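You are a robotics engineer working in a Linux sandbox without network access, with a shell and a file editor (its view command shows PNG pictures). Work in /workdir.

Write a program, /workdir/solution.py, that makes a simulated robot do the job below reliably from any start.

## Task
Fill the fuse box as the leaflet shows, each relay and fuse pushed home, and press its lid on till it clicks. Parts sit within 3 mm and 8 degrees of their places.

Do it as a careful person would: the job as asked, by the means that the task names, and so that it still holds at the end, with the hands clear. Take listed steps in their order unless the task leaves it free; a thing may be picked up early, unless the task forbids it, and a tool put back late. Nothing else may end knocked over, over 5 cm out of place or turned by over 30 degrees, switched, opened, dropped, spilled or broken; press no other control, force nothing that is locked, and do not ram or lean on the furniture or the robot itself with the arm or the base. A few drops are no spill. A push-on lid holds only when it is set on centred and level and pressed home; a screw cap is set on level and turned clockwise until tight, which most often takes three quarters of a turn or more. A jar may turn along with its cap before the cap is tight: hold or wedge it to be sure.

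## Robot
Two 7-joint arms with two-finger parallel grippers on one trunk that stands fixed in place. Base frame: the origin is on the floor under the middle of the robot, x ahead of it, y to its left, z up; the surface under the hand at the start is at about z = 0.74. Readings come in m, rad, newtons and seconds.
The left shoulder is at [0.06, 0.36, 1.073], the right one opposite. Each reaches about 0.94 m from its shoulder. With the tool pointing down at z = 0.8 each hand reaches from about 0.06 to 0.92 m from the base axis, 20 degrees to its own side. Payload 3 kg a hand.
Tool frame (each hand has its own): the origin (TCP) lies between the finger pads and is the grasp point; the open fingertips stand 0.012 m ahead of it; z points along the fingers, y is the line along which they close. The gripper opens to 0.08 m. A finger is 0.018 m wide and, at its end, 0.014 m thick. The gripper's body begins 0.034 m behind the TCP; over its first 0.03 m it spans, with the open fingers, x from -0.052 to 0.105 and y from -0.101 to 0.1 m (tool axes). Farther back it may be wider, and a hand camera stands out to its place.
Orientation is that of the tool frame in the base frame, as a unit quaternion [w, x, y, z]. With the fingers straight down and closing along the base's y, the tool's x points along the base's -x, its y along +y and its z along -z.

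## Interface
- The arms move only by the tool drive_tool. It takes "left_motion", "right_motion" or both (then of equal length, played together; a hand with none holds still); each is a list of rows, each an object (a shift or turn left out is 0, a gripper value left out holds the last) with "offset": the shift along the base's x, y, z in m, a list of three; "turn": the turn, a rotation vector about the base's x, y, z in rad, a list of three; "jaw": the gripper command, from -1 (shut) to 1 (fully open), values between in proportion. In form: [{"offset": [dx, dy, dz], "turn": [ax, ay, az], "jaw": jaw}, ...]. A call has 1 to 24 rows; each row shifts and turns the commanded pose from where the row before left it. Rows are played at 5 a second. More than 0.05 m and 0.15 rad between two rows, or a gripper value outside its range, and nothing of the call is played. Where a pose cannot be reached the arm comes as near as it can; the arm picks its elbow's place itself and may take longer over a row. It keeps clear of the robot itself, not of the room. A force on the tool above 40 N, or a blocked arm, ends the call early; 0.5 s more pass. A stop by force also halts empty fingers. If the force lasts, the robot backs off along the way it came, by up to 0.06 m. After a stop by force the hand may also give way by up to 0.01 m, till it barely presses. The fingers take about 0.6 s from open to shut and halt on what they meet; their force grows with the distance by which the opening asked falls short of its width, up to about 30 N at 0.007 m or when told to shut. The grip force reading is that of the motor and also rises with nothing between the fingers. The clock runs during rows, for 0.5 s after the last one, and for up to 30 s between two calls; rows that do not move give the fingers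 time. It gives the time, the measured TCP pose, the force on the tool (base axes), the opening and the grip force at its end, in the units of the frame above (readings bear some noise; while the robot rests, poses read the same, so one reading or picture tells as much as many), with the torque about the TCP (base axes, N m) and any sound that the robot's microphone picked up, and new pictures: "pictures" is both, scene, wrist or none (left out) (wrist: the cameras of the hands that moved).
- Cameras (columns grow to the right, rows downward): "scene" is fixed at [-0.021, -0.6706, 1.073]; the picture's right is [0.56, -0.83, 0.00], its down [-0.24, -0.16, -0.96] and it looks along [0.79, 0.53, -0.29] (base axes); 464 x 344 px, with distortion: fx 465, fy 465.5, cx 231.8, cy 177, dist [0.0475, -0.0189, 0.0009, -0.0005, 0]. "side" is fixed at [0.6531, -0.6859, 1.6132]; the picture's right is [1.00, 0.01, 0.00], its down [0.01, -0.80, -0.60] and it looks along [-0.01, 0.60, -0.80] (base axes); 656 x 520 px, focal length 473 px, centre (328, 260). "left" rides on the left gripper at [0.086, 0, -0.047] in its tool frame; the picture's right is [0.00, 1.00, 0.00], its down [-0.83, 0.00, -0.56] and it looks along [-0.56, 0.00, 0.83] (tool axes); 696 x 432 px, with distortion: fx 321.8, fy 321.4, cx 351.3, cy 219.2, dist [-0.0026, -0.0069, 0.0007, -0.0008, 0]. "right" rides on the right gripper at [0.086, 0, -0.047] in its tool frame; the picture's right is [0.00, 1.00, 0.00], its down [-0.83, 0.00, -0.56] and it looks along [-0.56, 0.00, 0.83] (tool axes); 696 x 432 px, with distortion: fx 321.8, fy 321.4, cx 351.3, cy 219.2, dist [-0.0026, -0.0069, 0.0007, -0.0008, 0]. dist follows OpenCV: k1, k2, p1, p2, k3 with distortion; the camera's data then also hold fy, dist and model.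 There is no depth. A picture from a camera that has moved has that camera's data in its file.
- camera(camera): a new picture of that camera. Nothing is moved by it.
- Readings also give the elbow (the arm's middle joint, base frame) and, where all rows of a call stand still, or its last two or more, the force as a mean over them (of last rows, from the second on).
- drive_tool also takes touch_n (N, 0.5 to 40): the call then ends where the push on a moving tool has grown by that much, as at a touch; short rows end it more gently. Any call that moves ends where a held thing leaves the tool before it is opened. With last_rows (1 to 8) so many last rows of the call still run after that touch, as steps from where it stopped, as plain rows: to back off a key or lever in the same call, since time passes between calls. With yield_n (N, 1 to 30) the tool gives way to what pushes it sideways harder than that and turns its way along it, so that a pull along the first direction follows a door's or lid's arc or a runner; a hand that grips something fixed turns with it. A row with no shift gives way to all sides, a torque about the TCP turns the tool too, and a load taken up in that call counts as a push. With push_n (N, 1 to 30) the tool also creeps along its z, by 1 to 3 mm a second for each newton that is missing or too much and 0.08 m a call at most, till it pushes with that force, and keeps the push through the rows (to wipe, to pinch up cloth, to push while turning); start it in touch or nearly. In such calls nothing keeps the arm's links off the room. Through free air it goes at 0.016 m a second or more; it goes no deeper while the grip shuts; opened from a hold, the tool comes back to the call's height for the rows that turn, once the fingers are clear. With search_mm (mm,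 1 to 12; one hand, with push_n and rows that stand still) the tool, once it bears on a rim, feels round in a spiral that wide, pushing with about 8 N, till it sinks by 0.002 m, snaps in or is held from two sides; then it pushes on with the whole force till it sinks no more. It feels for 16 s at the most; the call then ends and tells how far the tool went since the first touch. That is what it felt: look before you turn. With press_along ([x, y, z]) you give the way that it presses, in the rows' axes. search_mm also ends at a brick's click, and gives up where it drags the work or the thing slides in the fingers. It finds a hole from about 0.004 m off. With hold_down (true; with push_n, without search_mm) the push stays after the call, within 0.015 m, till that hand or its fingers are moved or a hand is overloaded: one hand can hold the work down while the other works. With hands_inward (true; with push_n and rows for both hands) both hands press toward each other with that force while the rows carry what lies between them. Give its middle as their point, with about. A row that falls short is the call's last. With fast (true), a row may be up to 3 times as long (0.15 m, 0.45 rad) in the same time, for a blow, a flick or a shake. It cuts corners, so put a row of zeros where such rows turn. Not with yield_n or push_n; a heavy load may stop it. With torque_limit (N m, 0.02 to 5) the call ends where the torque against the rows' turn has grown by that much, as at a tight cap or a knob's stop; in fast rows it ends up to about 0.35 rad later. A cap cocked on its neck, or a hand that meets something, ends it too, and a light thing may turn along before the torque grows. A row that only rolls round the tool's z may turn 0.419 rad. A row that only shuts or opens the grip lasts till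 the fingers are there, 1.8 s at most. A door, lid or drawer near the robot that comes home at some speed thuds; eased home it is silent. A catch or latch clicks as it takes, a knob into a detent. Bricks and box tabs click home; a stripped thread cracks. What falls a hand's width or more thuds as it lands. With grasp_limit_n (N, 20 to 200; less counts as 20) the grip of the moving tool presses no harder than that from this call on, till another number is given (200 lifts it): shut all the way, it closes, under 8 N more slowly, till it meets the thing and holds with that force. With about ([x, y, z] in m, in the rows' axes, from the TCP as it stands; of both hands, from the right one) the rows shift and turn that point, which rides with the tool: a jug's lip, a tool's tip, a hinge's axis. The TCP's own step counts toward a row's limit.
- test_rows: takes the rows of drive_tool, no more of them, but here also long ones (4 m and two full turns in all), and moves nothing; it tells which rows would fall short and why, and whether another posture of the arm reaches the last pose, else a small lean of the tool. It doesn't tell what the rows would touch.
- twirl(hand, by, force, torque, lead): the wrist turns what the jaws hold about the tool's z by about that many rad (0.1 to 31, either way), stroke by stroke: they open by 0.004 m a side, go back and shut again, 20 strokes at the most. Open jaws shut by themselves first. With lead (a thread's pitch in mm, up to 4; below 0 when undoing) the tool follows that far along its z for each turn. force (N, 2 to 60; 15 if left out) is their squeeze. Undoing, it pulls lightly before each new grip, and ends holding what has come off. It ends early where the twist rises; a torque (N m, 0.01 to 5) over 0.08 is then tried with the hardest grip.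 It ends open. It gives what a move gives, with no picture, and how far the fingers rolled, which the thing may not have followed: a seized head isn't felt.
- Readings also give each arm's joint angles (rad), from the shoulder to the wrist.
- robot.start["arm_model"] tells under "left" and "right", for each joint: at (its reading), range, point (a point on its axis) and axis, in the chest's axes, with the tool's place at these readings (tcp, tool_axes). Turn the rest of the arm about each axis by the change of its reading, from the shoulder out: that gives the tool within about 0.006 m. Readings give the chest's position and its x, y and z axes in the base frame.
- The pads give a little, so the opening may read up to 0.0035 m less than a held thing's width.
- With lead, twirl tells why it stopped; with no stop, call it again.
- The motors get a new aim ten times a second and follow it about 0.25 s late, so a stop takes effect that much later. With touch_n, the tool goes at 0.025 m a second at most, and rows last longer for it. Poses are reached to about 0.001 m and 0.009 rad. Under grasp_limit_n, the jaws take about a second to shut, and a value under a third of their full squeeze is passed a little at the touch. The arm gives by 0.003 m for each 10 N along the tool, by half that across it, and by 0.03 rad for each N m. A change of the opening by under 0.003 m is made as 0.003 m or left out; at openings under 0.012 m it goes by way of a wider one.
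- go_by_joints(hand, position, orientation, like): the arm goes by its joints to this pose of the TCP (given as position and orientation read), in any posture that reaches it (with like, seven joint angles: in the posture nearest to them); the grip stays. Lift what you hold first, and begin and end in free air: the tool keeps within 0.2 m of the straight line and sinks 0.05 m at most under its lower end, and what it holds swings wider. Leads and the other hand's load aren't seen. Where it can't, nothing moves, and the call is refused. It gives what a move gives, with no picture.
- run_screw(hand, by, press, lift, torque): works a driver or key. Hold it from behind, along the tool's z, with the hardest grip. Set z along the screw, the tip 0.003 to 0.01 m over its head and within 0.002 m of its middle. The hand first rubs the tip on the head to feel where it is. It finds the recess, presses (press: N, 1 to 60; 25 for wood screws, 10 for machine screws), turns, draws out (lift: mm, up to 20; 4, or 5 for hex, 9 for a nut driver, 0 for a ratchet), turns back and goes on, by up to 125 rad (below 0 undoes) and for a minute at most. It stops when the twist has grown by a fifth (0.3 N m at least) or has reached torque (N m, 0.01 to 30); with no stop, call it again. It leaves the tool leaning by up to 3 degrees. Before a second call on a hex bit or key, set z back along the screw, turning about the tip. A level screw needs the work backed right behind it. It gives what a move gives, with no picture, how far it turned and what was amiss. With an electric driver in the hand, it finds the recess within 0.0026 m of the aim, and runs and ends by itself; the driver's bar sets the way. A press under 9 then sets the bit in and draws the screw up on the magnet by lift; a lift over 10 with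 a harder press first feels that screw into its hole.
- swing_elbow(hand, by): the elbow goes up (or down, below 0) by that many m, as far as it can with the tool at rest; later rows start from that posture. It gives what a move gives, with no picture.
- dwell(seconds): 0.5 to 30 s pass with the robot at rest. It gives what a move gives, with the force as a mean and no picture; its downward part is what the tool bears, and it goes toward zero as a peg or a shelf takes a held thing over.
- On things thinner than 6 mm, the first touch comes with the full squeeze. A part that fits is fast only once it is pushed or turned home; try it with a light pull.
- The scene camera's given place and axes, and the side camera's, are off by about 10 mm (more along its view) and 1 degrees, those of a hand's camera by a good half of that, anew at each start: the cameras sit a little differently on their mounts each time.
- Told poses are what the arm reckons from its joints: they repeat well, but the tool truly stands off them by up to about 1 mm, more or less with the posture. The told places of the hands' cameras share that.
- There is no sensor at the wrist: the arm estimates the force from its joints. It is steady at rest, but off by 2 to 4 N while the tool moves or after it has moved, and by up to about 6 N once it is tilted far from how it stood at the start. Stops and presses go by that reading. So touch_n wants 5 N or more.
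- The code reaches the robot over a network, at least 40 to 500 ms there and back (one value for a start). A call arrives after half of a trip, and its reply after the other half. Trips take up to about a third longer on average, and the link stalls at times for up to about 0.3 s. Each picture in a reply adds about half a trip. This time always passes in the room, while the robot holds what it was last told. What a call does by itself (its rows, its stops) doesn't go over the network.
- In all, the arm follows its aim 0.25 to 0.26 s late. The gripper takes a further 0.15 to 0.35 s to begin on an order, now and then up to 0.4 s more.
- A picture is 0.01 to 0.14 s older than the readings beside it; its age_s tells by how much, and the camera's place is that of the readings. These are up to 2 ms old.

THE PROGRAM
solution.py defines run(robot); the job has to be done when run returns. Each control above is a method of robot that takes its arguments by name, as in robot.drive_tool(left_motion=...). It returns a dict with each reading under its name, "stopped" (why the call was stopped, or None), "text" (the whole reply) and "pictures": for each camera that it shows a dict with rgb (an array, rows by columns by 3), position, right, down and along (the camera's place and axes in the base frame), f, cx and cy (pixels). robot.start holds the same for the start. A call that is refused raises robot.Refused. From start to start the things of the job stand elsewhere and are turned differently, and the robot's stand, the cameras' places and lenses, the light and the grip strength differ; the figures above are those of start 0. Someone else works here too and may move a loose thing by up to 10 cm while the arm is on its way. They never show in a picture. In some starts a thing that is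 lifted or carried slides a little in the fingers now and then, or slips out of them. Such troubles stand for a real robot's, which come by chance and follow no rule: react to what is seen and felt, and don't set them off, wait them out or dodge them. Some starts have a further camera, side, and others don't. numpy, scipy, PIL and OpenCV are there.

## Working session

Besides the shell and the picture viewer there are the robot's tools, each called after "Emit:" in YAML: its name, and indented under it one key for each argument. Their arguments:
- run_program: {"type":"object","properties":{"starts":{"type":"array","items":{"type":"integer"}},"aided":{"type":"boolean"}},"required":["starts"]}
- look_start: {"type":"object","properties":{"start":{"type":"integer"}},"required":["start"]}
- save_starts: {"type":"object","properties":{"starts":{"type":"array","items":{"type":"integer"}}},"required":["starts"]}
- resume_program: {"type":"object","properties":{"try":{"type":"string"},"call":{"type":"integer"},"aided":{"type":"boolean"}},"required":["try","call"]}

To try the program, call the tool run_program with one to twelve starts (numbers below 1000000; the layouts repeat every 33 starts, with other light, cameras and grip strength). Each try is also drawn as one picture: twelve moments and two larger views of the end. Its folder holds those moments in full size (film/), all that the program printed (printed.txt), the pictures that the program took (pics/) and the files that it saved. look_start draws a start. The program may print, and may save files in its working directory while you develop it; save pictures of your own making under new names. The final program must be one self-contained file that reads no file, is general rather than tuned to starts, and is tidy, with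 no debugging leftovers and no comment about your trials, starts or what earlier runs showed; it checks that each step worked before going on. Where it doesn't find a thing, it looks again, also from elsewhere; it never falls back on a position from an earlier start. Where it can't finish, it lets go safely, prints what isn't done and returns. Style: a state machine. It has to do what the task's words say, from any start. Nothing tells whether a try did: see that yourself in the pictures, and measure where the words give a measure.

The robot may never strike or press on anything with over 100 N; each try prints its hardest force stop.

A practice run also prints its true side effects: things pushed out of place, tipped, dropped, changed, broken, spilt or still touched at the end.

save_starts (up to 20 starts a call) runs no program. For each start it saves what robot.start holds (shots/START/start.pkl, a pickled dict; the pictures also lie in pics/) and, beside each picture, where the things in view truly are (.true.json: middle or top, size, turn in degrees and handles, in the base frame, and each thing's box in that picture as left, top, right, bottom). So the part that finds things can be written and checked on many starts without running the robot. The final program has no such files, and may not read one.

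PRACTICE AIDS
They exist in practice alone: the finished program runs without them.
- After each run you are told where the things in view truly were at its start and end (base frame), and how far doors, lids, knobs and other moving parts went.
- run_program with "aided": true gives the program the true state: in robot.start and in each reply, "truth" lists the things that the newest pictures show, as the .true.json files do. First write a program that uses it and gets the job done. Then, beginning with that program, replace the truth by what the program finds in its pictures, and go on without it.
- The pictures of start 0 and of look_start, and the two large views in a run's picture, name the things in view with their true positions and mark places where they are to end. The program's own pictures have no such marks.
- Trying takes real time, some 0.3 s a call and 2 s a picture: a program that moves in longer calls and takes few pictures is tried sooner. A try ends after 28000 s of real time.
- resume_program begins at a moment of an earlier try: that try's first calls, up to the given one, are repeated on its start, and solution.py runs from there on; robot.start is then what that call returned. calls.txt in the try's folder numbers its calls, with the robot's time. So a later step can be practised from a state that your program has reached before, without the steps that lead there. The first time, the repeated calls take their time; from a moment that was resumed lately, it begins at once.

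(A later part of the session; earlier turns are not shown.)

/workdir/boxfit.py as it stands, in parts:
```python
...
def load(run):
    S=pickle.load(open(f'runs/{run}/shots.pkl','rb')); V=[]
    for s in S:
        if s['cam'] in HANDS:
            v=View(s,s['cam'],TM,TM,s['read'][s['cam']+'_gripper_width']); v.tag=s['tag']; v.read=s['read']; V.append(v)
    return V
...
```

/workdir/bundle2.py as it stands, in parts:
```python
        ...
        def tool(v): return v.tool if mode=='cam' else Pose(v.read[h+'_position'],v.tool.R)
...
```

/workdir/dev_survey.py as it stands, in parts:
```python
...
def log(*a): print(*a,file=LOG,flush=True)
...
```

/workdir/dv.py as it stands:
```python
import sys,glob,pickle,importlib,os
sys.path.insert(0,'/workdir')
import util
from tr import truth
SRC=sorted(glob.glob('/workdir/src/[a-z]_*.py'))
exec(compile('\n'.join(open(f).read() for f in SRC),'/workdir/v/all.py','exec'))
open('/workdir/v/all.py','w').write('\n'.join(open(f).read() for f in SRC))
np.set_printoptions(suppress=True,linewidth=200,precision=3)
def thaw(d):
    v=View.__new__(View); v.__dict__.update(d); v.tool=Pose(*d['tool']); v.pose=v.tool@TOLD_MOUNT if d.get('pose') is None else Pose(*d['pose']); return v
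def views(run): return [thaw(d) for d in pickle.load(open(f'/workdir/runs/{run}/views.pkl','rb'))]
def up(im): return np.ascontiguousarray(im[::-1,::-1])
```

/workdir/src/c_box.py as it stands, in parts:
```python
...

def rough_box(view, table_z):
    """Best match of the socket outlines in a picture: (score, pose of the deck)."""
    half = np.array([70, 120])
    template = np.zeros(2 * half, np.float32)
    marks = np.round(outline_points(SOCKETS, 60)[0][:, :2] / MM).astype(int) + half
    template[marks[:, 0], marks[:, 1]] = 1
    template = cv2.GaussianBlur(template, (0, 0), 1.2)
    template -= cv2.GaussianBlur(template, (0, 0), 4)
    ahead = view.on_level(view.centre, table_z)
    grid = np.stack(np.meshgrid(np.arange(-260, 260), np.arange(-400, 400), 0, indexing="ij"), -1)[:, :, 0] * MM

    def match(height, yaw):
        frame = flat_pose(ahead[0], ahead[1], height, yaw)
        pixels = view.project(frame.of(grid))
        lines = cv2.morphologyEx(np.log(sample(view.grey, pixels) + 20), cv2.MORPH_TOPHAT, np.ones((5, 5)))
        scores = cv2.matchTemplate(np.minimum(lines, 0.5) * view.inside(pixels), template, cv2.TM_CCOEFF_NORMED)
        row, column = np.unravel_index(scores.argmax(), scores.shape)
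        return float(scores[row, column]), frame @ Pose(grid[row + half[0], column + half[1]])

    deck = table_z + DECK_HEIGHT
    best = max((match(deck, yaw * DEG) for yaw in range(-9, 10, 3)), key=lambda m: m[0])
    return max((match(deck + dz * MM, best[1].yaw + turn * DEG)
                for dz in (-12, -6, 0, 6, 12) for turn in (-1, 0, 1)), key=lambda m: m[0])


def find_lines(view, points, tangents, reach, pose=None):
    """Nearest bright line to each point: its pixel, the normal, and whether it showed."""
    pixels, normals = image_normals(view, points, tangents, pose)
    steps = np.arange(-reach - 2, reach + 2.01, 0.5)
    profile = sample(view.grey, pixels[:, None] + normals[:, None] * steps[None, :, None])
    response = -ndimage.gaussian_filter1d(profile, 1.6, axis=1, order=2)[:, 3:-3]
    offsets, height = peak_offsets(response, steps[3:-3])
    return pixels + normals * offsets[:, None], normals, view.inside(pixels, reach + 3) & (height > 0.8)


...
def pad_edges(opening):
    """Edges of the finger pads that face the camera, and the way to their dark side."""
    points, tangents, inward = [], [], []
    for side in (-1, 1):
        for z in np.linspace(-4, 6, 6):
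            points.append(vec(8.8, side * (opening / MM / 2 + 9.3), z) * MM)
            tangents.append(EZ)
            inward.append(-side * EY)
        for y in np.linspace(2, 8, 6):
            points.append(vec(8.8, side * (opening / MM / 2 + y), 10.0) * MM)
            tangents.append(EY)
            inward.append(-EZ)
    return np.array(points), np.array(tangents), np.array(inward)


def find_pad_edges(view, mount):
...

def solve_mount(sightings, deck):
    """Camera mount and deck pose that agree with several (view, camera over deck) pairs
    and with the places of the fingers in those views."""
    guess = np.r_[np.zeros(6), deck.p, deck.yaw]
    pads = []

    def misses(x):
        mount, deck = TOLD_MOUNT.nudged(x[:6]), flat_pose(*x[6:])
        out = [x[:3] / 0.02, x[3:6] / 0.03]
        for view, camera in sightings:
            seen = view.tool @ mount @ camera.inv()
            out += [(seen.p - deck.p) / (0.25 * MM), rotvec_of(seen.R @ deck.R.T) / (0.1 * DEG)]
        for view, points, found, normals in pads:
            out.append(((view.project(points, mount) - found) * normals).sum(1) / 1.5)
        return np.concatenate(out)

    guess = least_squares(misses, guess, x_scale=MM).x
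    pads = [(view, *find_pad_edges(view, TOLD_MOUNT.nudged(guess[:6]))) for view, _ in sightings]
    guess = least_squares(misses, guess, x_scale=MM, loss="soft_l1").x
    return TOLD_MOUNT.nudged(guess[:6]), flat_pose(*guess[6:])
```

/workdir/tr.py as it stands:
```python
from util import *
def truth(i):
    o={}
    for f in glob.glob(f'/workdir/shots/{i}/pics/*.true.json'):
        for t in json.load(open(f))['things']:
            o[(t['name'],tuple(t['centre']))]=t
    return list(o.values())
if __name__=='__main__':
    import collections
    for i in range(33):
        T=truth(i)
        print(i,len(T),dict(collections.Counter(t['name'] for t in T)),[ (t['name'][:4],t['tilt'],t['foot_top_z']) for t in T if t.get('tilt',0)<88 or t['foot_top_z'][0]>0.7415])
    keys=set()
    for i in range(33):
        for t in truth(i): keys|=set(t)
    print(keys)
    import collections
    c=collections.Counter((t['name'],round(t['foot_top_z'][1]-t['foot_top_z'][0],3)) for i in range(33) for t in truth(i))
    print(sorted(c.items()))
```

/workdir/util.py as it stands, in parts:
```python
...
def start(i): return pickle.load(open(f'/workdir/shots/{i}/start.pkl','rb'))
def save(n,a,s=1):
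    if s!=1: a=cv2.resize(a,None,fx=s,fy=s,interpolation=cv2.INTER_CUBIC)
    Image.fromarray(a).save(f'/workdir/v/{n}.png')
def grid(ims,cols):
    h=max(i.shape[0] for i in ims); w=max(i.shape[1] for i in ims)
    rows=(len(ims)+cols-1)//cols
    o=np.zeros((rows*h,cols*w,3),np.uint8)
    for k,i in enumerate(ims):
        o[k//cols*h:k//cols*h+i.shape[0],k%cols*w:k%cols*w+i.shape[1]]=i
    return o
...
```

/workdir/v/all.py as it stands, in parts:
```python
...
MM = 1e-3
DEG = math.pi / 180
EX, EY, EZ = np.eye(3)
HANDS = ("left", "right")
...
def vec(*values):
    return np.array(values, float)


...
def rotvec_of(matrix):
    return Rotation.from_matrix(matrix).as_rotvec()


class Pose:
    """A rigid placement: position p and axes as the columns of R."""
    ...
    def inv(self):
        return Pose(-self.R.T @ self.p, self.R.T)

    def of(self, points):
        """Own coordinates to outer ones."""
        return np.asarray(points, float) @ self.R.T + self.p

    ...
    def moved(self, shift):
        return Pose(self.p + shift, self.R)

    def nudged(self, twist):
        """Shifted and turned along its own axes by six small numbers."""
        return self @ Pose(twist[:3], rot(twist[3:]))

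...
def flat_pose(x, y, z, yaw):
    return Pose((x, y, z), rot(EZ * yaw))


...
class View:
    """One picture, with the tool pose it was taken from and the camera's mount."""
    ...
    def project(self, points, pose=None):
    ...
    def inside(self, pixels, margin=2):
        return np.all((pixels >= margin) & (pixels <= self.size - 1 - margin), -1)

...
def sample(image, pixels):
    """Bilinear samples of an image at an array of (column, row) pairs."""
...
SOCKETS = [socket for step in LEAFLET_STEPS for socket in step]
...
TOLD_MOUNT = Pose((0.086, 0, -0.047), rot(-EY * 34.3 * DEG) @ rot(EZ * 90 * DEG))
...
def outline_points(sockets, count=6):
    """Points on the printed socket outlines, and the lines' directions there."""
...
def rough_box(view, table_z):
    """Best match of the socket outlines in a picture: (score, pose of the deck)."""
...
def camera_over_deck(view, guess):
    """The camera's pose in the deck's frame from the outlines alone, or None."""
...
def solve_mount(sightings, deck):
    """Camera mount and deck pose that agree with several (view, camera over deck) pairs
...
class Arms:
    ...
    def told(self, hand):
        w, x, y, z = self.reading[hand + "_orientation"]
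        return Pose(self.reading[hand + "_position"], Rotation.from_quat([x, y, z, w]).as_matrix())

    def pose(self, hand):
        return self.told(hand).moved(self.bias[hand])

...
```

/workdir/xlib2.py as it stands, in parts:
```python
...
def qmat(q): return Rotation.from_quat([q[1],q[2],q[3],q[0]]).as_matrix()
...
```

```bash
cd /workdir && grep -h -v -E "^None|survey|box|first|lid" runs/008_start11/log.txt | cut -c1-260; cat runs/0{07,08,09,10}_*/log.txt | grep -v -E "^None|survey|box|first|lid|rough|^0\.[0-9]+ \(" | sort | uniq -c | cut -c1-200 | head; cat runs/0{07,08,09,10}_*/log.txt | grep "None False" | wc -l
cat > cal_all.py <<'E'
from dv import *
import time
RUN={int(d.split('start')[1]):os.path.basename(d) for d in glob.glob('/workdir/runs/0*') if os.path.basename(d)[:3] in('007','008','009','010')}
if __name__=='__main__':
  out={}
  for i in range(33):
    V=views(RUN[i]); res={}; msg=''
    t=time.time()
    for h in HANDS:
        S=[];deck=None
        for v in V:
            if v.hand==h and v.tag=='box':
                sc,d=rough_box(v,.74); c=camera_over_deck(v,d.inv()@v.pose)
                if c is not None: S.append((v,c)); deck=d
        m,deck=solve_mount(S,deck); res[h]=(m,deck)
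        r=np.array([np.r_[((v.tool@m@c.inv()).p-deck.p)/MM,rotvec_of((v.tool@m@c.inv()).R@deck.R.T)/DEG] for v,c in S])
        msg+=' %d %.2f %.2f'%(len(S),np.abs(r[:,:3]).max(),np.abs(r[:,3:]).max())
    a,b=res['left'][1],res['right'][1]
    print(i,msg,((a.p+b.p)/2/MM).round(1),((a.p-b.p)/MM).round(1),round(a.yaw/DEG,2),round(b.yaw/DEG,2),round(time.time()-t),flush=True)
    out[i]={h:[(x.p,x.R) for x in res[h]] for h in HANDS}
  pickle.dump(out,open('cal.pkl','wb'))
E
python cal_all.py
```

```text
rough 0.25419333577156067 [ 0.581 -0.097  0.784] 0.0 False
rough 0.27739840745925903 [ 0.586 -0.095  0.79 ] 0.0 False
0.82 (0.6803087534347916, 0.0) every row is in reach
0.83 (0.690188380081844, 0.0) every row is in reach
0.84 (0.7000714249274855, 0.0) every row is in reach
0.85 (0.7099577452215027, 0.0) every row is in reach
0.86 (0.7198472060097199, 0.0) every row is in reach
0.87 (0.7297396796118463, 0.0) right hand would fall short: row 1 (row 1: the arm is stretched; short by 0.011 m and 0.0 rad; no clear posture reaches the last pose from here; it does with the tool turned by [0.0, -0.524, 0.0] rad about the base axes)
0.88 (0.7396350451405072, 0.0) right hand would fall short: row 1 (row 1: the arm is stretched; short by 0.022 m and 0.0 rad; no clear posture reaches the last pose from here; it does with the tool turned by [0.0, -0.524, 0.0] rad about the base axes)
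2
0  4 0.28 0.18 5 0.35 0.09 [635.2 -50.8 790. ] [ 0.4 -0.7  0.2] 0.01 -0.25 9
1  4 0.59 0.17 4 1.16 0.21 [635.5 100.1 789.3] [-2.1 -0.5  0.8] 0.18 0.06 9
2  4 0.20 0.13 5 0.35 0.15 [634.9 -50.3 790. ] [-0.4 -2.  -0.1] -0.03 -0.09 9
3  4 0.32 0.11 4 0.31 0.08 [584.7 -50.2 789.9] [ 0.2 -2.1 -0.7] 0.09 -0.08 8
4  4 0.36 0.15 5 0.41 0.16 [635.  -49.9 789.8] [-0.3 -0.7 -0.4] 0.0 -0.17 8
5  4 0.55 0.10 5 0.46 0.16 [584.9 -49.6 790. ] [-0.2  0.6 -0.5] -0.08 -0.04 9
6  4 0.26 0.08 4 0.77 0.10 [585.2   0.5 789.5] [-0.2  1.2 -1.1] 0.13 0.02 8
7  5 0.91 0.11 4 0.47 0.19 [585.6  49.6 789.9] [ 0.3  1.  -0.2] -0.03 -0.08 8
8  4 0.26 0.17 5 0.36 0.20 [635.6  99.6 790.1] [ 1.   1.1 -0. ] 0.1 -0.06 10
9  4 0.32 0.08 5 0.23 0.16 [635.3 -50.  790.3] [-0.9 -0.9 -0.4] 0.11 0.03 10
10  4 0.34 0.10 4 0.37 0.08 [685.2 -50.6 790.4] [ 1.1 -0.2 -0.6] -0.0 -0.19 8
11  4 0.28 0.12 5 0.74 0.08 [ 585.5 -100.2  789.8] [-0.   2.6 -1. ] 0.03 -0.24 8
12  4 0.33 0.26 5 0.34 0.19 [584.7 -99.9 789.5] [ 0.  -1.6 -0.3] 0.01 -0.15 8
13  4 0.62 0.12 5 0.50 0.13 [585.  -50.  789.6] [-0.8  1.5 -0.4] 0.08 -0.23 7
14  4 0.29 0.17 5 0.33 0.13 [585.4   0.2 789.7] [-0.7  1.4 -0.6] 0.21 -0.05 7
15  4 0.15 0.16 4 0.30 0.14 [585.9  50.  790.1] [ 0.9  2.1 -1. ] 0.08 -0.09 8
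16  4 2.70 0.25 3 0.18 0.08 [636.   -0.3 787.6] [ 1.9 -1.4 -5.4] 0.07 -0.19 7
17  4 0.45 0.11 5 0.70 0.11 [684.9  49.7 789.5] [-2.7 -0.9 -0.9] -0.1 -0.15 8
18  4 0.37 0.12 5 0.25 0.13 [ 685.4 -100.5  789.7] [-0.3  1.1 -1. ] -0.01 -0.13 8
19  4 0.19 0.29 4 0.36 0.12 [584.9 -50.  790.1] [-1.7 -0.5 -1. ] -0.02 -0.13 8
20  4 0.39 0.39 4 0.60 0.14 [584.7 100.1 789.1] [0.9 1.7 0. ] 0.13 -0.01 8
21  4 0.40 0.21 4 0.22 0.24 [ 685.4 -100.2  790.2] [ 0.8 -0.7 -1.6] 0.18 -0.11 8
22  4 0.52 0.30 5 0.72 0.22 [685.4  50.1 790. ] [-1.4  1.7  0.5] 0.02 -0.12 8
23  4 0.44 0.28 5 0.33 0.09 [585.2  50.1 789.8] [ 0.7  1.  -0.7] 0.03 -0.16 8
24  4 0.25 0.21 5 0.14 0.12 [ 635.1 -100.2  790.1] [-1.9  0.5 -0.6] 0.04 -0.11 8Traceback (most recent call last):
  File "/workdir/cal_all.py", line 15, in <module>
    m,deck=solve_mount(S,deck); res[h]=(m,deck)
           ~~~~~~~~~~~^^^^^^^^
  File "/workdir/v/all.py", line 338, in solve_mount
    guess = np.r_[np.zeros(6), deck.p, deck.yaw]
                               ^^^^^^
AttributeError: 'NoneType' object has no attribute 'p'
```

```bash
cd /workdir && python - <<'E'
from cal_all import *
ims=[]
for i,h in ((25,'left'),(25,'right'),(16,'left'),(16,'right')):
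    for v in views(RUN[i]):
        if v.hand==h and v.tag=='box':
            sc,d=rough_box(v,.74); c=camera_over_deck(v,d.inv()@v.pose)
            im=v.rgb.copy()
            for p in v.project(d.of(outline_points(SOCKETS,3)[0])): cv2.circle(im,tuple(np.round(p).astype(int).tolist()),1,(255,0,0),-1)
            im=up(im)[:330,130:570].copy(); cv2.putText(im,f'{i}{h} {sc:.2f} {c is not None} {d.p[2]:.3f}',(5,320),0,.6,(255,255,0)); ims.append(im)
util.save('a',util.grid(ims,5),.9)
E
```

```text
(no output)
```

View /workdir/v/a.png

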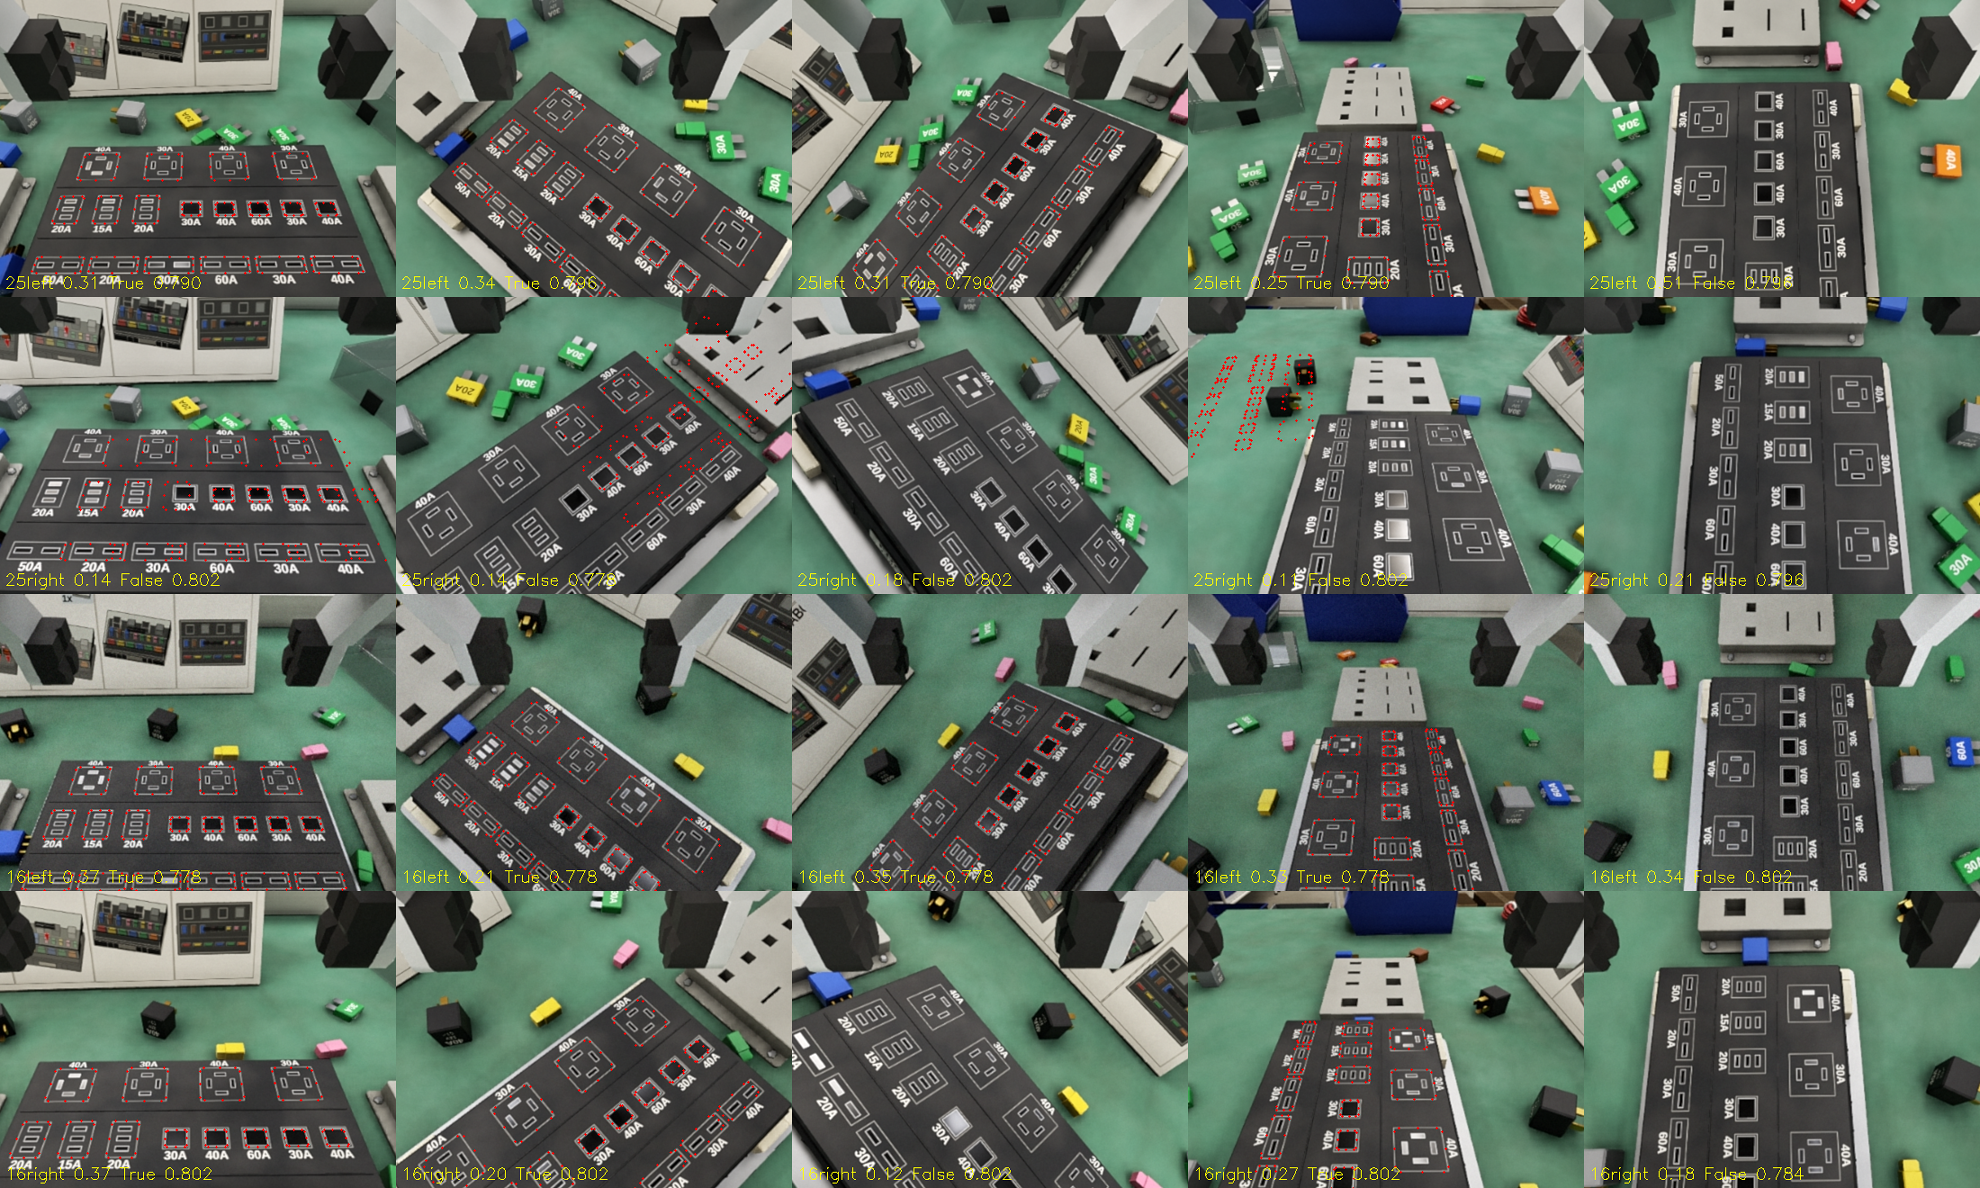

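```bash
cd /workdir && python - <<'E'
from dv import *
for i in range(33):
    s=util.start(i); o=''
    for h in HANDS:
        p=s['pictures'][h]; v=View(p,h,Pose(),Pose(),.08)
        T=Pose(s[h+'_position'],util.qmat(s[h+'_orientation'])); m=T.inv()@v.tool
        o+=' | %s %s f %.0f c %.0f %.0f %s'%((m.p/MM).round(0),(rotvec_of(TOLD_MOUNT.R.T@m.R)/DEG).round(1),p['f'],p['cx'],p['cy'],p['rgb'].shape[:2] if p['rgb'].shape[0]!=432 else '')
    if i%3==1: print(i,o)
E
```

```text
1  | [ 86.   0. -47.] [ 0.   0.  -0.1] f 322 c 351 219  | [ 84.   0. -46.] [ 0.   0.1 -0.1] f 322 c 351 219 
4  | [ 86.  -1. -47.] [0.1 0.  0.1] f 322 c 351 219  | [ 86.   1. -48.] [ 0.1 -0.   0.1] f 322 c 351 219 
7  | [ 85.  -1. -47.] [ 0. -0.  0.] f 322 c 351 219  | [ 86.   0. -48.] [ 0.1  0.  -0. ] f 322 c 351 219 
10  | [ 85.  -0. -48.] [ 0.1 -0.   0. ] f 322 c 351 219  | [ 87.   0. -47.] [0.1 0.  0.1] f 322 c 351 219 
13  | [ 86.   0. -47.] [ 0.1 -0.   0.1] f 322 c 351 219  | [ 85.  -1. -47.] [ 0.1 -0.   0.1] f 322 c 351 219 
16  | [ 82.  -1. -42.] [-0. -0.  0.] f 322 c 351 219  | [ 86.   1. -47.] [ 0.1 -0.1  0.1] f 322 c 351 219 
19  | [ 87.  -0. -47.] [ 0.1 -0.1  0.1] f 322 c 351 219  | [ 85.   0. -47.] [ 0.1 -0.  -0. ] f 322 c 351 219 
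22  | [ 86.   1. -47.] [0.1 0.  0. ] f 322 c 351 219  | [ 85.  -0. -47.] [0.1 0.  0.1] f 322 c 351 219 
25  | [ 86.  -0. -47.] [0. 0. 0.] f 322 c 351 219  | [ 85.   1. -48.] [-0.   0.   0.1] f 322 c 351 219 
28  | [ 86.   1. -47.] [0.1 0.1 0.1] f 322 c 351 219  | [ 85.  -1. -47.] [0.1 0.1 0.1] f 322 c 351 219 
31  | [ 86.   1. -47.] [ 0.1  0.  -0.1] f 322 c 351 219  | [ 85.  -1. -48.] [0.1 0.  0. ] f 322 c 351 219 
```

```bash
cd /workdir && python - <<'E'
from cal_all import *
o=[]
for i in range(33):
    s=util.start(i)
    for h in HANDS:
        p=s['pictures'][h]; v=View(p,h,TOLD_MOUNT,TOLD_MOUNT,.08)
        d=(v.tool.p-s[h+'_position'])/MM; o.append(np.linalg.norm(d))
        if o[-1]>2: print(i,h,d,p['position'],s[h+'_position'])
print(np.sort(o).round(1))
print(p.keys())
for i in (16,15):
  for v in views(RUN[i]):
    if v.tag=='box' and v.hand=='left':
        sc,d=rough_box(v,.74); c=camera_over_deck(v,d.inv()@v.pose)
        print(i,v.tool.p/MM, None if c is None else (v.pose@c.inv()).p/MM)
E
grep -n "left" runs/009_start16/log.txt | head -12; head -c 1500 runs/009_start16/calls.txt
```

```text
1 right [ 1.799  0.263 -1.102] [ 0.433 -0.16   1.141] [0.5177, -0.1601, 1.0946]
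16 left [ 3.731 -0.873 -4.526] [0.442 0.26  1.045] [0.5243, 0.2612, 1.0024]
[0.2 0.2 0.3 0.5 0.5 0.5 0.6 0.6 0.6 0.6 0.6 0.6 0.7 0.7 0.7 0.7 0.7 0.7 0.7 0.7 0.7 0.7 0.7 0.7 0.7 0.8 0.8 0.8 0.8 0.8 0.8 0.8 0.8 0.8 0.8 0.8 0.8 0.9 0.9 0.9 0.9 0.9 0.9 0.9 0.9 1.  1.  1.  1.
 1.  1.  1.  1.  1.  1.  1.  1.1 1.1 1.1 1.1 1.1 1.2 1.2 1.2 2.1 5.9]
dict_keys(['position', 'right', 'down', 'along', 'f', 'cx', 'cy', 'fy', 'dist', 'model', 'age_s', 'rgb'])
16 [623.678  -1.016 926.268] [649.931   5.178 776.527]
16 [664.533  14.313 926.72 ] [638.874  10.191 772.428]
16 [622.409 -38.811 920.256] [650.599  -1.724 776.223]
16 [648.43   37.604 923.476] [640.854 -16.232 777.959]
16 [650.966 -29.362 924.153] None
15 [564.9    53.742 924.945] [592.708  56.138 781.064]
15 [608.583  66.037 927.175] [585.555  56.691 779.092]
15 [564.31   16.122 919.648] [594.756  53.54  781.75 ]
15 [593.009  94.072 921.868] [591.39   43.949 781.524]
15 [592.895  22.911 923.603] None
2:left first [0.424 0.198 1.056] [ 0.316 -0.02 ] [0.295, -0.581, 0.122, 2.723, 0.105, 0.785, -0.101]
8:left survey [0.518 0.332 1.043] [0.411 0.061] [0.04, -0.248, 0.021, 2.41, 0.003, 0.983, 0.058]
10:left survey [0.628 0.302 0.989] [ 0.51  -1.414] [0.127, 0.206, 0.093, 2.012, -0.503, 1.086, -1.073]
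12:left survey [0.631 0.041 0.991] [ 0.628 -1.053] [0.428, 0.555, 0.234, 1.47, -0.469, 1.429, -0.784]
14:left survey [0.477 0.132 0.977] [0.471 0.492] [0.305, 0.065, 0.143, 2.192, 0.147, 1.203, 0.379]
16:left box [ 0.624 -0.001  0.926] [0.57 0.58] [0.468, 0.476, 0.124, 1.798, -0.147, 0.806, 0.675]
18:left box [0.665 0.014 0.927] [0.633 1.18 ] [0.379, 0.656, 0.11, 1.468, 0.192, 1.133, 1.08]
20:left box [ 0.622 -0.039  0.92 ] [ 0.63  -0.139] [0.592, 0.665, 0.147, 1.478, -0.485, 1.199, 0.12]
22:left box [0.648 0.038 0.923] [ 0.568 -1.108] [0.044, 0.534, 0.473, 1.801, -0.113, 0.778, -1.044]
24:left box [ 0.651 -0.029  0.924] [ 0.666 -0.959] [0.468, 0.801, 0.274, 1.236, -0.473, 1.384, -0.738]
1 1.6 s drive_tool
2 1.7 s camera
3 1.9 s camera
4 5.5 s drive_tool
5 7.0 s drive_tool
6 7.1 s camera
7 10.5 s drive_tool
8 10.6 s camera
9 12.5 s drive_tool
10 12.6 s camera
11 15.9 s drive_tool
12 16.1 s camera
13 17.8 s drive_tool
14 17.9 s camera
15 20.0 s drive_tool
16 20.1 s camera
17 23.4 s drive_tool
18 23.5 s camera
19 25.8 s drive_tool
20 25.9 s camera
21 27.6 s drive_tool
22 27.7 s camera
23 31.4 s drive_tool
24 33.6 s drive_tool
25 33.7 s camera
26 37.0 s drive_tool
27 37.2 s camera
28 39.2 s drive_tool
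29 39.3 s camera
30 42.7 s drive_tool
31 42.9 s camera
32 44.5 s drive_tool
33 44.7 s camera
34 47.6 s drive_tool
35 47.7 s camera
36 51.0 s drive_tool
37 51.2 s camera
38 53.5 s drive_tool
39 53.6 s camera
40 55.5 s drive_tool
41 55.6 s camera
42 59.5 s drive_tool
43 62.2 s drive_tool
44 62.3 s camera
45 64.4 s drive_tool
46 64.5 s camera
```

```bash
cd /workdir && python - <<'E'
s=open('src/c_box.py').read()
a=s.index('def rough_box'); b=s.index('def find_lines')
s=s[:a]+'''def rough_box(view, around, span):
    """Best match of the socket outlines near a place: (score, camera pose over the deck).
    The camera may sit well off its told place along its view, so that is searched too."""
    half = np.array([70, 120])
    template = np.zeros(2 * half, np.float32)
    marks = np.round(outline_points(SOCKETS, 60)[0][:, :2] / MM).astype(int) + half
    template[marks[:, 0], marks[:, 1]] = 1
    template = cv2.GaussianBlur(template, (0, 0), 1.2)
    template -= cv2.GaussianBlur(template, (0, 0), 4)
    extent = half + np.round(vec(*span) / MM).astype(int)
    grid = np.stack(np.meshgrid(*(np.arange(-e, e) for e in extent), 0, indexing="ij"), -1)[:, :, 0] * MM

    def match(slide, yaw):
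        frame, camera = flat_pose(*around, yaw), view.pose @ Pose(EZ * slide)
        pixels = view.project(frame.of(grid), camera)
        lines = cv2.morphologyEx(np.log(sample(view.grey, pixels) + 20), cv2.MORPH_TOPHAT, np.ones((5, 5)))
        lines = (np.minimum(lines, 0.5) * view.inside(pixels)).astype(np.float32)
        scores = cv2.matchTemplate(lines, template, cv2.TM_CCORR) / np.sum(template ** 2)
        row, column = np.unravel_index(scores.argmax(), scores.shape)
        return float(scores[row, column]), slide, yaw, frame @ Pose(grid[row + half[0], column + half[1]])

    def best_of(slides, yaws):
        return max((match(slide, yaw) for slide in slides for yaw in yaws), key=lambda m: m[0])

    _, slide, yaw, _ = best_of(np.arange(-24, 37, 12) * MM, vec(-3, 0, 3) * DEG)
    _, slide, yaw, _ = best_of(slide + vec(-8, -4, 0, 4, 8) * MM, [yaw])
    score, slide, yaw, deck = best_of([slide], yaw + vec(-2, -1, 0, 1, 2) * DEG)
    return score, deck.inv() @ view.pose @ Pose(EZ * slide), deck


'''+s[b:]
a=s.index('def solve_mount')
s=s[:a]+'''def solve_mount(sightings, deck):
    """What agrees best with several (view, camera over deck) pairs and with the places of the
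    fingers in those views: the camera's mount as told and as it is, and the deck's pose."""
    guess = np.r_[np.zeros(7), deck.p, deck.yaw]
    pads = []

    def unpack(x):
        return TOLD_MOUNT @ Pose(EZ * x[6]), TOLD_MOUNT.nudged(x[:6]), flat_pose(*x[7:])

    def misses(x):
        told_mount, mount, deck = unpack(x)
        out = [x[:3] / 0.02, x[3:6] / 0.03, x[6:7] / 0.005]
        for view, camera in sightings:
            seen = view.told @ told_mount.inv() @ mount @ camera.inv()
            out += [(seen.p - deck.p) / (0.25 * MM), rotvec_of(seen.R @ deck.R.T) / (0.1 * DEG)]
        for view, points, found, normals in pads:
            out.append(((view.project(points, mount) - found) * normals).sum(1) / 1.5)
        return np.concatenate(out)

    guess = least_squares(misses, guess, x_scale=MM, loss="soft_l1").x
    for _ in range(2):
        pads = [(view, *find_pad_edges(view, unpack(guess)[1])) for view, _ in sightings]
        guess = least_squares(misses, guess, x_scale=MM, loss="soft_l1").x
    return unpack(guess)
'''
open('src/c_box.py','w').write(s)
s=open('dv.py').read()
s=s.replace("; return v\n","; v.told=d.get('told') and Pose(*d['told']) or v.tool@TOLD_MOUNT; return v\n")
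open('dv.py','w').write(s)
E
cat > cal_all.py <<'E'
from dv import *
import time
RUN={int(d.split('start')[1]):os.path.basename(d) for d in glob.glob('/workdir/runs/0*') if os.path.basename(d)[:3] in('007','008','009','010')}
def one(i):
    V=views(RUN[i]); res={}; msg=''
    R=[rough_box(v,(.63,0,.79),(.15,.25)) for v in V if v.tag=='first']
    sc,_,d0=max(R,key=lambda m:m[0]); msg+=' %.2f %.2f |'%(R[0][0],R[1][0])
    SS={}
    for h in HANDS:
        S=[];deck=None;sc_=[]
        for v in V:
            if v.hand==h and v.tag=='box':
                sc,c,d=rough_box(v,d0.p,(.04,.04)); c=camera_over_deck(v,c); sc_.append(sc)
                if c is not None: S.append((v,c)); deck=d
        tm,m,deck=solve_mount(S,deck); res[h]=(tm,m,deck); SS[h]=[(c.p,c.R) for v,c in S]
        r=np.array([np.r_[((v.told@tm.inv()@m@c.inv()).p-deck.p)/MM,rotvec_of((v.told@tm.inv()@m@c.inv()).R@deck.R.T)/DEG] for v,c in S])
        msg+=' %.2f %d %.2f %.2f lead %.1f sl %.0f |'%(min(sc_),len(S),np.abs(r[:,:3]).max(),np.abs(r[:,3:]).max(),(TOLD_MOUNT.inv()@tm).p[2]/MM,(TOLD_MOUNT.inv()@m).p[2]/MM)
    a,b=res['left'][2],res['right'][2]
    print(i,msg,((a.p+b.p)/2/MM).round(1),((a.p-b.p)/MM).round(1),flush=True)
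    return {h:[(x.p,x.R) for x in res[h]] for h in HANDS}
if __name__=='__main__':
  from multiprocessing import Pool
  cv2.setNumThreads(1)
  pickle.dump(dict(enumerate(Pool(2).map(one,range(33),1))),open('cal.pkl','wb'))
E
time OMP_NUM_THREADS=1 python cal_all.py | sort -n
```

```text
0  0.51 0.44 | 0.56 5 0.24 0.21 lead 0.8 sl 12 | 0.71 5 0.29 0.09 lead 0.6 sl 6 | [635.1 -50.8 790.5] [ 0.5 -0.6  0.3]
1  0.73 0.17 | 0.53 5 0.31 0.16 lead 0.8 sl 10 | 0.64 5 0.37 0.16 lead 2.4 sl -14 | [635.2 100.  790.6] [-2.1 -0.4 -0.4]
2  0.22 0.14 | 0.68 5 0.23 0.14 lead 0.3 sl -1 | 0.68 5 0.37 0.15 lead 0.1 sl 7 | [634.9 -50.3 790.2] [-0.5 -2.   0. ]
3  0.27 0.58 | 0.72 5 0.51 0.11 lead 0.8 sl -2 | 0.67 5 0.43 0.10 lead 0.8 sl 8 | [584.5 -50.2 790.6] [ 0.3 -1.9 -0.6]
4  0.25 0.18 | 0.62 5 0.31 0.13 lead 0.6 sl 4 | 0.65 5 0.49 0.14 lead 0.4 sl 7 | [634.9 -49.9 790.2] [-0.4 -0.7 -0.2]
5  0.32 0.35 | 0.64 5 0.28 0.09 lead 1.0 sl 8 | 0.78 5 0.42 0.13 lead 0.5 sl 4 | [584.7 -49.6 790.6] [-0.4  0.6 -0. ]
6  0.70 0.58 | 0.79 5 0.47 0.09 lead 0.3 sl -8 | 0.70 5 0.77 0.11 lead 0.3 sl -5 | [585.    0.5 789.7] [-0.2  1.2 -1. ]
7  0.45 0.45 | 0.73 5 0.82 0.07 lead 0.9 sl -0 | 0.75 5 0.37 0.18 lead 1.0 sl 3 | [585.4  49.5 790.7] [ 0.4  1.3 -0.3]
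8  0.78 0.19 | 0.73 5 0.27 0.17 lead 0.5 sl 1 | 0.83 5 0.34 0.17 lead 0.4 sl 0 | [635.4  99.6 790.4] [ 0.9  1.2 -0. ]
9  0.28 0.35 | 0.61 5 0.22 0.10 lead 0.5 sl -2 | 0.79 5 0.29 0.16 lead 0.4 sl 2 | [635.2 -50.  790.6] [-1.  -0.9 -0.4]
10  0.16 0.40 | 0.74 5 0.26 0.07 lead 0.5 sl 5 | 0.71 5 0.39 0.09 lead 0.7 sl 2 | [685.1 -50.6 790.8] [ 1.1 -0.  -0.6]
11  0.21 0.26 | 0.71 5 0.24 0.18 lead 0.3 sl 3 | 0.83 5 0.73 0.08 lead 0.1 sl -5 | [ 585.5 -100.2  790. ] [-0.1  2.6 -0.8]
12  0.11 0.32 | 0.69 5 0.42 0.25 lead 0.6 sl 4 | 0.77 5 0.34 0.17 lead 0.4 sl -5 | [584.6 -99.9 789.9] [-0.1 -1.5 -0.2]
13  0.29 0.47 | 0.69 5 0.39 0.08 lead 0.6 sl 3 | 0.71 5 0.39 0.11 lead 0.5 sl -6 | [584.9 -50.  790.1] [-0.9  1.6 -0.3]
14  0.20 0.18 | 0.64 5 0.36 0.14 lead 0.4 sl -3 | 0.70 5 0.29 0.14 lead 0.8 sl 4 | [585.3   0.1 790.2] [-0.7  1.5 -1. ]
15  0.67 0.12 | 0.82 5 0.22 0.31 lead 0.1 sl -11 | 0.70 5 0.40 0.14 lead -0.2 sl 2 | [585.9  50.  790.1] [ 0.7  2.1 -0.7]
16  0.24 0.22 | 0.73 5 0.25 0.17 lead 5.6 sl -14 | 0.71 5 0.29 0.07 lead 0.2 sl 18 | [635.   -0.  789.8] [ 0.3 -1.2 -1.1]
17  0.33 0.06 | 0.70 5 0.64 0.13 lead 0.7 sl -2 | 0.65 5 0.70 0.11 lead -0.0 sl -9 | [684.9  49.8 789.8] [-2.8 -0.7 -0.3]
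18  0.22 0.77 | 0.65 5 0.20 0.10 lead 1.0 sl -14 | 0.67 5 0.21 0.12 lead 0.6 sl 3 | [ 685.3 -100.5  790.3] [-0.3  1.2 -0.7]
19  0.13 0.55 | 0.71 5 0.19 0.26 lead 0.3 sl 7 | 0.60 5 0.31 0.07 lead 0.8 sl 13 | [584.8 -50.1 790.5] [-1.7 -0.5 -1.5]
20  0.34 0.24 | 0.60 5 0.19 0.37 lead 0.5 sl 7 | 0.68 5 0.61 0.19 lead -0.7 sl -2 | [584.7 100.  789. ] [0.6 1.7 1. ]
21  0.21 0.67 | 0.66 5 0.32 0.19 lead 0.5 sl -3 | 0.73 5 0.19 0.24 lead 0.2 sl -0 | [ 685.3 -100.2  790.4] [ 0.8 -0.6 -1.4]
22  0.54 0.32 | 0.66 5 0.53 0.25 lead 0.3 sl -1 | 0.83 5 0.58 0.18 lead 0.6 sl 1 | [685.3  50.  790.4] [-1.4  1.8  0.4]
23  0.27 0.18 | 0.62 5 0.20 0.20 lead 1.0 sl -6 | 0.66 5 0.15 0.09 lead 0.4 sl -2 | [585.   50.  790.3] [ 0.6  1.  -0.2]
24  0.22 0.40 | 0.71 5 0.14 0.19 lead 0.5 sl -8 | 0.62 5 0.15 0.12 lead 0.2 sl -1 | [ 635.  -100.2  790.3] [-2.   0.5 -0.4]
25  0.26 0.33 | 0.60 5 0.25 0.15 lead 0.6 sl 5 | 0.61 5 0.41 0.12 lead 0.2 sl 18 | [635.4 -49.7 790.6] [-1.  -0.9 -0.8]
26  0.23 0.38 | 0.64 5 0.46 0.16 lead 0.9 sl -4 | 0.72 5 0.49 0.22 lead 0.1 sl 4 | [634.9 100.6 791. ] [ 1.1 -1.6 -1. ]
27  0.23 0.64 | 0.80 5 1.33 0.34 lead 0.6 sl 0 | 0.79 5 0.24 0.10 lead 0.1 sl -3 | [585.  -99.7 790.4] [-1.4 -0.7 -0.4]
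28  0.39 0.17 | 0.64 5 0.43 0.11 lead 0.9 sl 8 | 0.53 5 0.22 0.17 lead 0.3 sl -6 | [635.    0.3 790.3] [-1.4  1.4 -0.4]
29  0.75 0.28 | 0.76 5 0.29 0.18 lead 0.6 sl -10 | 0.84 5 0.26 0.19 lead 0.7 sl -5 | [585.2  50.4 790.3] [1.4 2.  0.5]
30  0.14 0.53 | 0.66 5 0.45 0.22 lead 0.2 sl 2 | 0.84 5 0.27 0.18 lead 0.3 sl -5 | [ 584.8 -100.2  790.1] [ 0.7  0.6 -0.8]
31  0.19 0.43 | 0.74 5 0.23 0.16 lead 0.7 sl -5 | 0.71 5 0.30 0.10 lead 0.4 sl -3 | [584.8 -50.2 790.6] [-0.8  0.9  0.1]
32  0.44 0.30 | 0.66 5 0.47 0.12 lead 0.7 sl -0 | 0.78 5 0.26 0.18 lead 1.0 sl 6 | [584.9  49.9 790.7] [ 1.5 -0.1 -0.6]
real	0m55.567s
user	1m37.316s
sys	0m9.983s
```

```bash
cd /workdir && sed -i 's/vec(8.8, side \* (opening \/ MM \/ 2 + 9.3), z)/vec(9, side * (opening \/ MM \/ 2 + 9.3), z)/; s/vec(8.8, side \* (opening \/ MM \/ 2 + y), 10.0)/vec(9, side * (opening \/ MM \/ 2 + y), 9.6)/' src/c_box.py && OMP_NUM_THREADS=1 python cal_all.py | sort -n | awk '{print $1,$10,$19,$(NF-5),$(NF-4),$(NF-3)}' | head -8
cat > data.py <<'E'
from cal_all import *
CAL=pickle.load(open('/workdir/cal.pkl','rb'))
def scene(i):
    c={h:[Pose(*x) for x in CAL[i][h]] for h in HANDS}
    mid=(c['left'][2].p+c['right'][2].p)/2
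    deck=flat_pose(*mid,(c['left'][2].yaw+c['right'][2].yaw)/2)
    V=views(RUN[i])
    for v in V:
        tm,m,d=c[v.hand]; v.tool=(v.told@tm.inv()).moved(mid-d.p); v.pose=v.tool@m
    return deck,V
TOP=np.array([[0,-1,0],[-1,0,0],[0,0,-1.]])
def rectv(v,F,ur,vr,res,g=.01,gamma=.7):
    a,b=np.meshgrid(np.arange(*ur,res),np.arange(*vr,res))
    px=v.project(F.of(np.stack([a,b,0*a],-1)))
    im=sample(v.rgb,px)*v.inside(px)[...,None]; im=(255*(im/255.)**gamma).astype(np.uint8)
    if g:
      for k in np.arange(np.ceil(ur[0]/g),ur[1]/g):
        c=min(int(round((k*g-ur[0])/res)),im.shape[1]-1); im[::6,c]=(255,0,0); cv2.putText(im,str(int(round(k*g*1e3))),(c+1,12),0,.35,(255,255,0))
      for k in np.arange(np.ceil(vr[0]/g),vr[1]/g):
        c=min(int(round((k*g-vr[0])/res)),im.shape[0]-1); im[c,::6]=(255,0,0); cv2.putText(im,str(int(round(k*g*1e3))),(1,c-1),0,.35,(255,255,0))
    return im
E
python - <<'E'
from data import *
ims=[]
for i in range(33):
    deck,V=scene(i); s=util.start(i)
    if 'side' not in s['pictures']: continue
    v=View(s['pictures']['side'],'side',Pose(),Pose(),0)
    if i%3==0: 
        im=rectv(v,Pose(deck.p-EZ*.05,TOP),(-.75,.7),(-.45,.4),.0023,.1); cv2.putText(im,str(i),(20,360),0,1,(255,255,0),2); ims.append(im)
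util.save('a',util.grid(ims,3))
E
```

```text
0 0.4 0.2 -50.8 790.6] [
1 0.4 2.0 [635.2 100. 790.7]
2 -0.1 -0.3 -50.3 790.3] [-0.5
3 0.4 0.4 -50.2 790.6] [
4 0.3 -0.0 [634.9 -49.9 790.3]
5 0.6 0.2 -49.6 790.7] [-0.4
6 -0.1 -0.1 0.5 789.8] [-0.2
7 0.5 0.6 49.5 790.7] [
```

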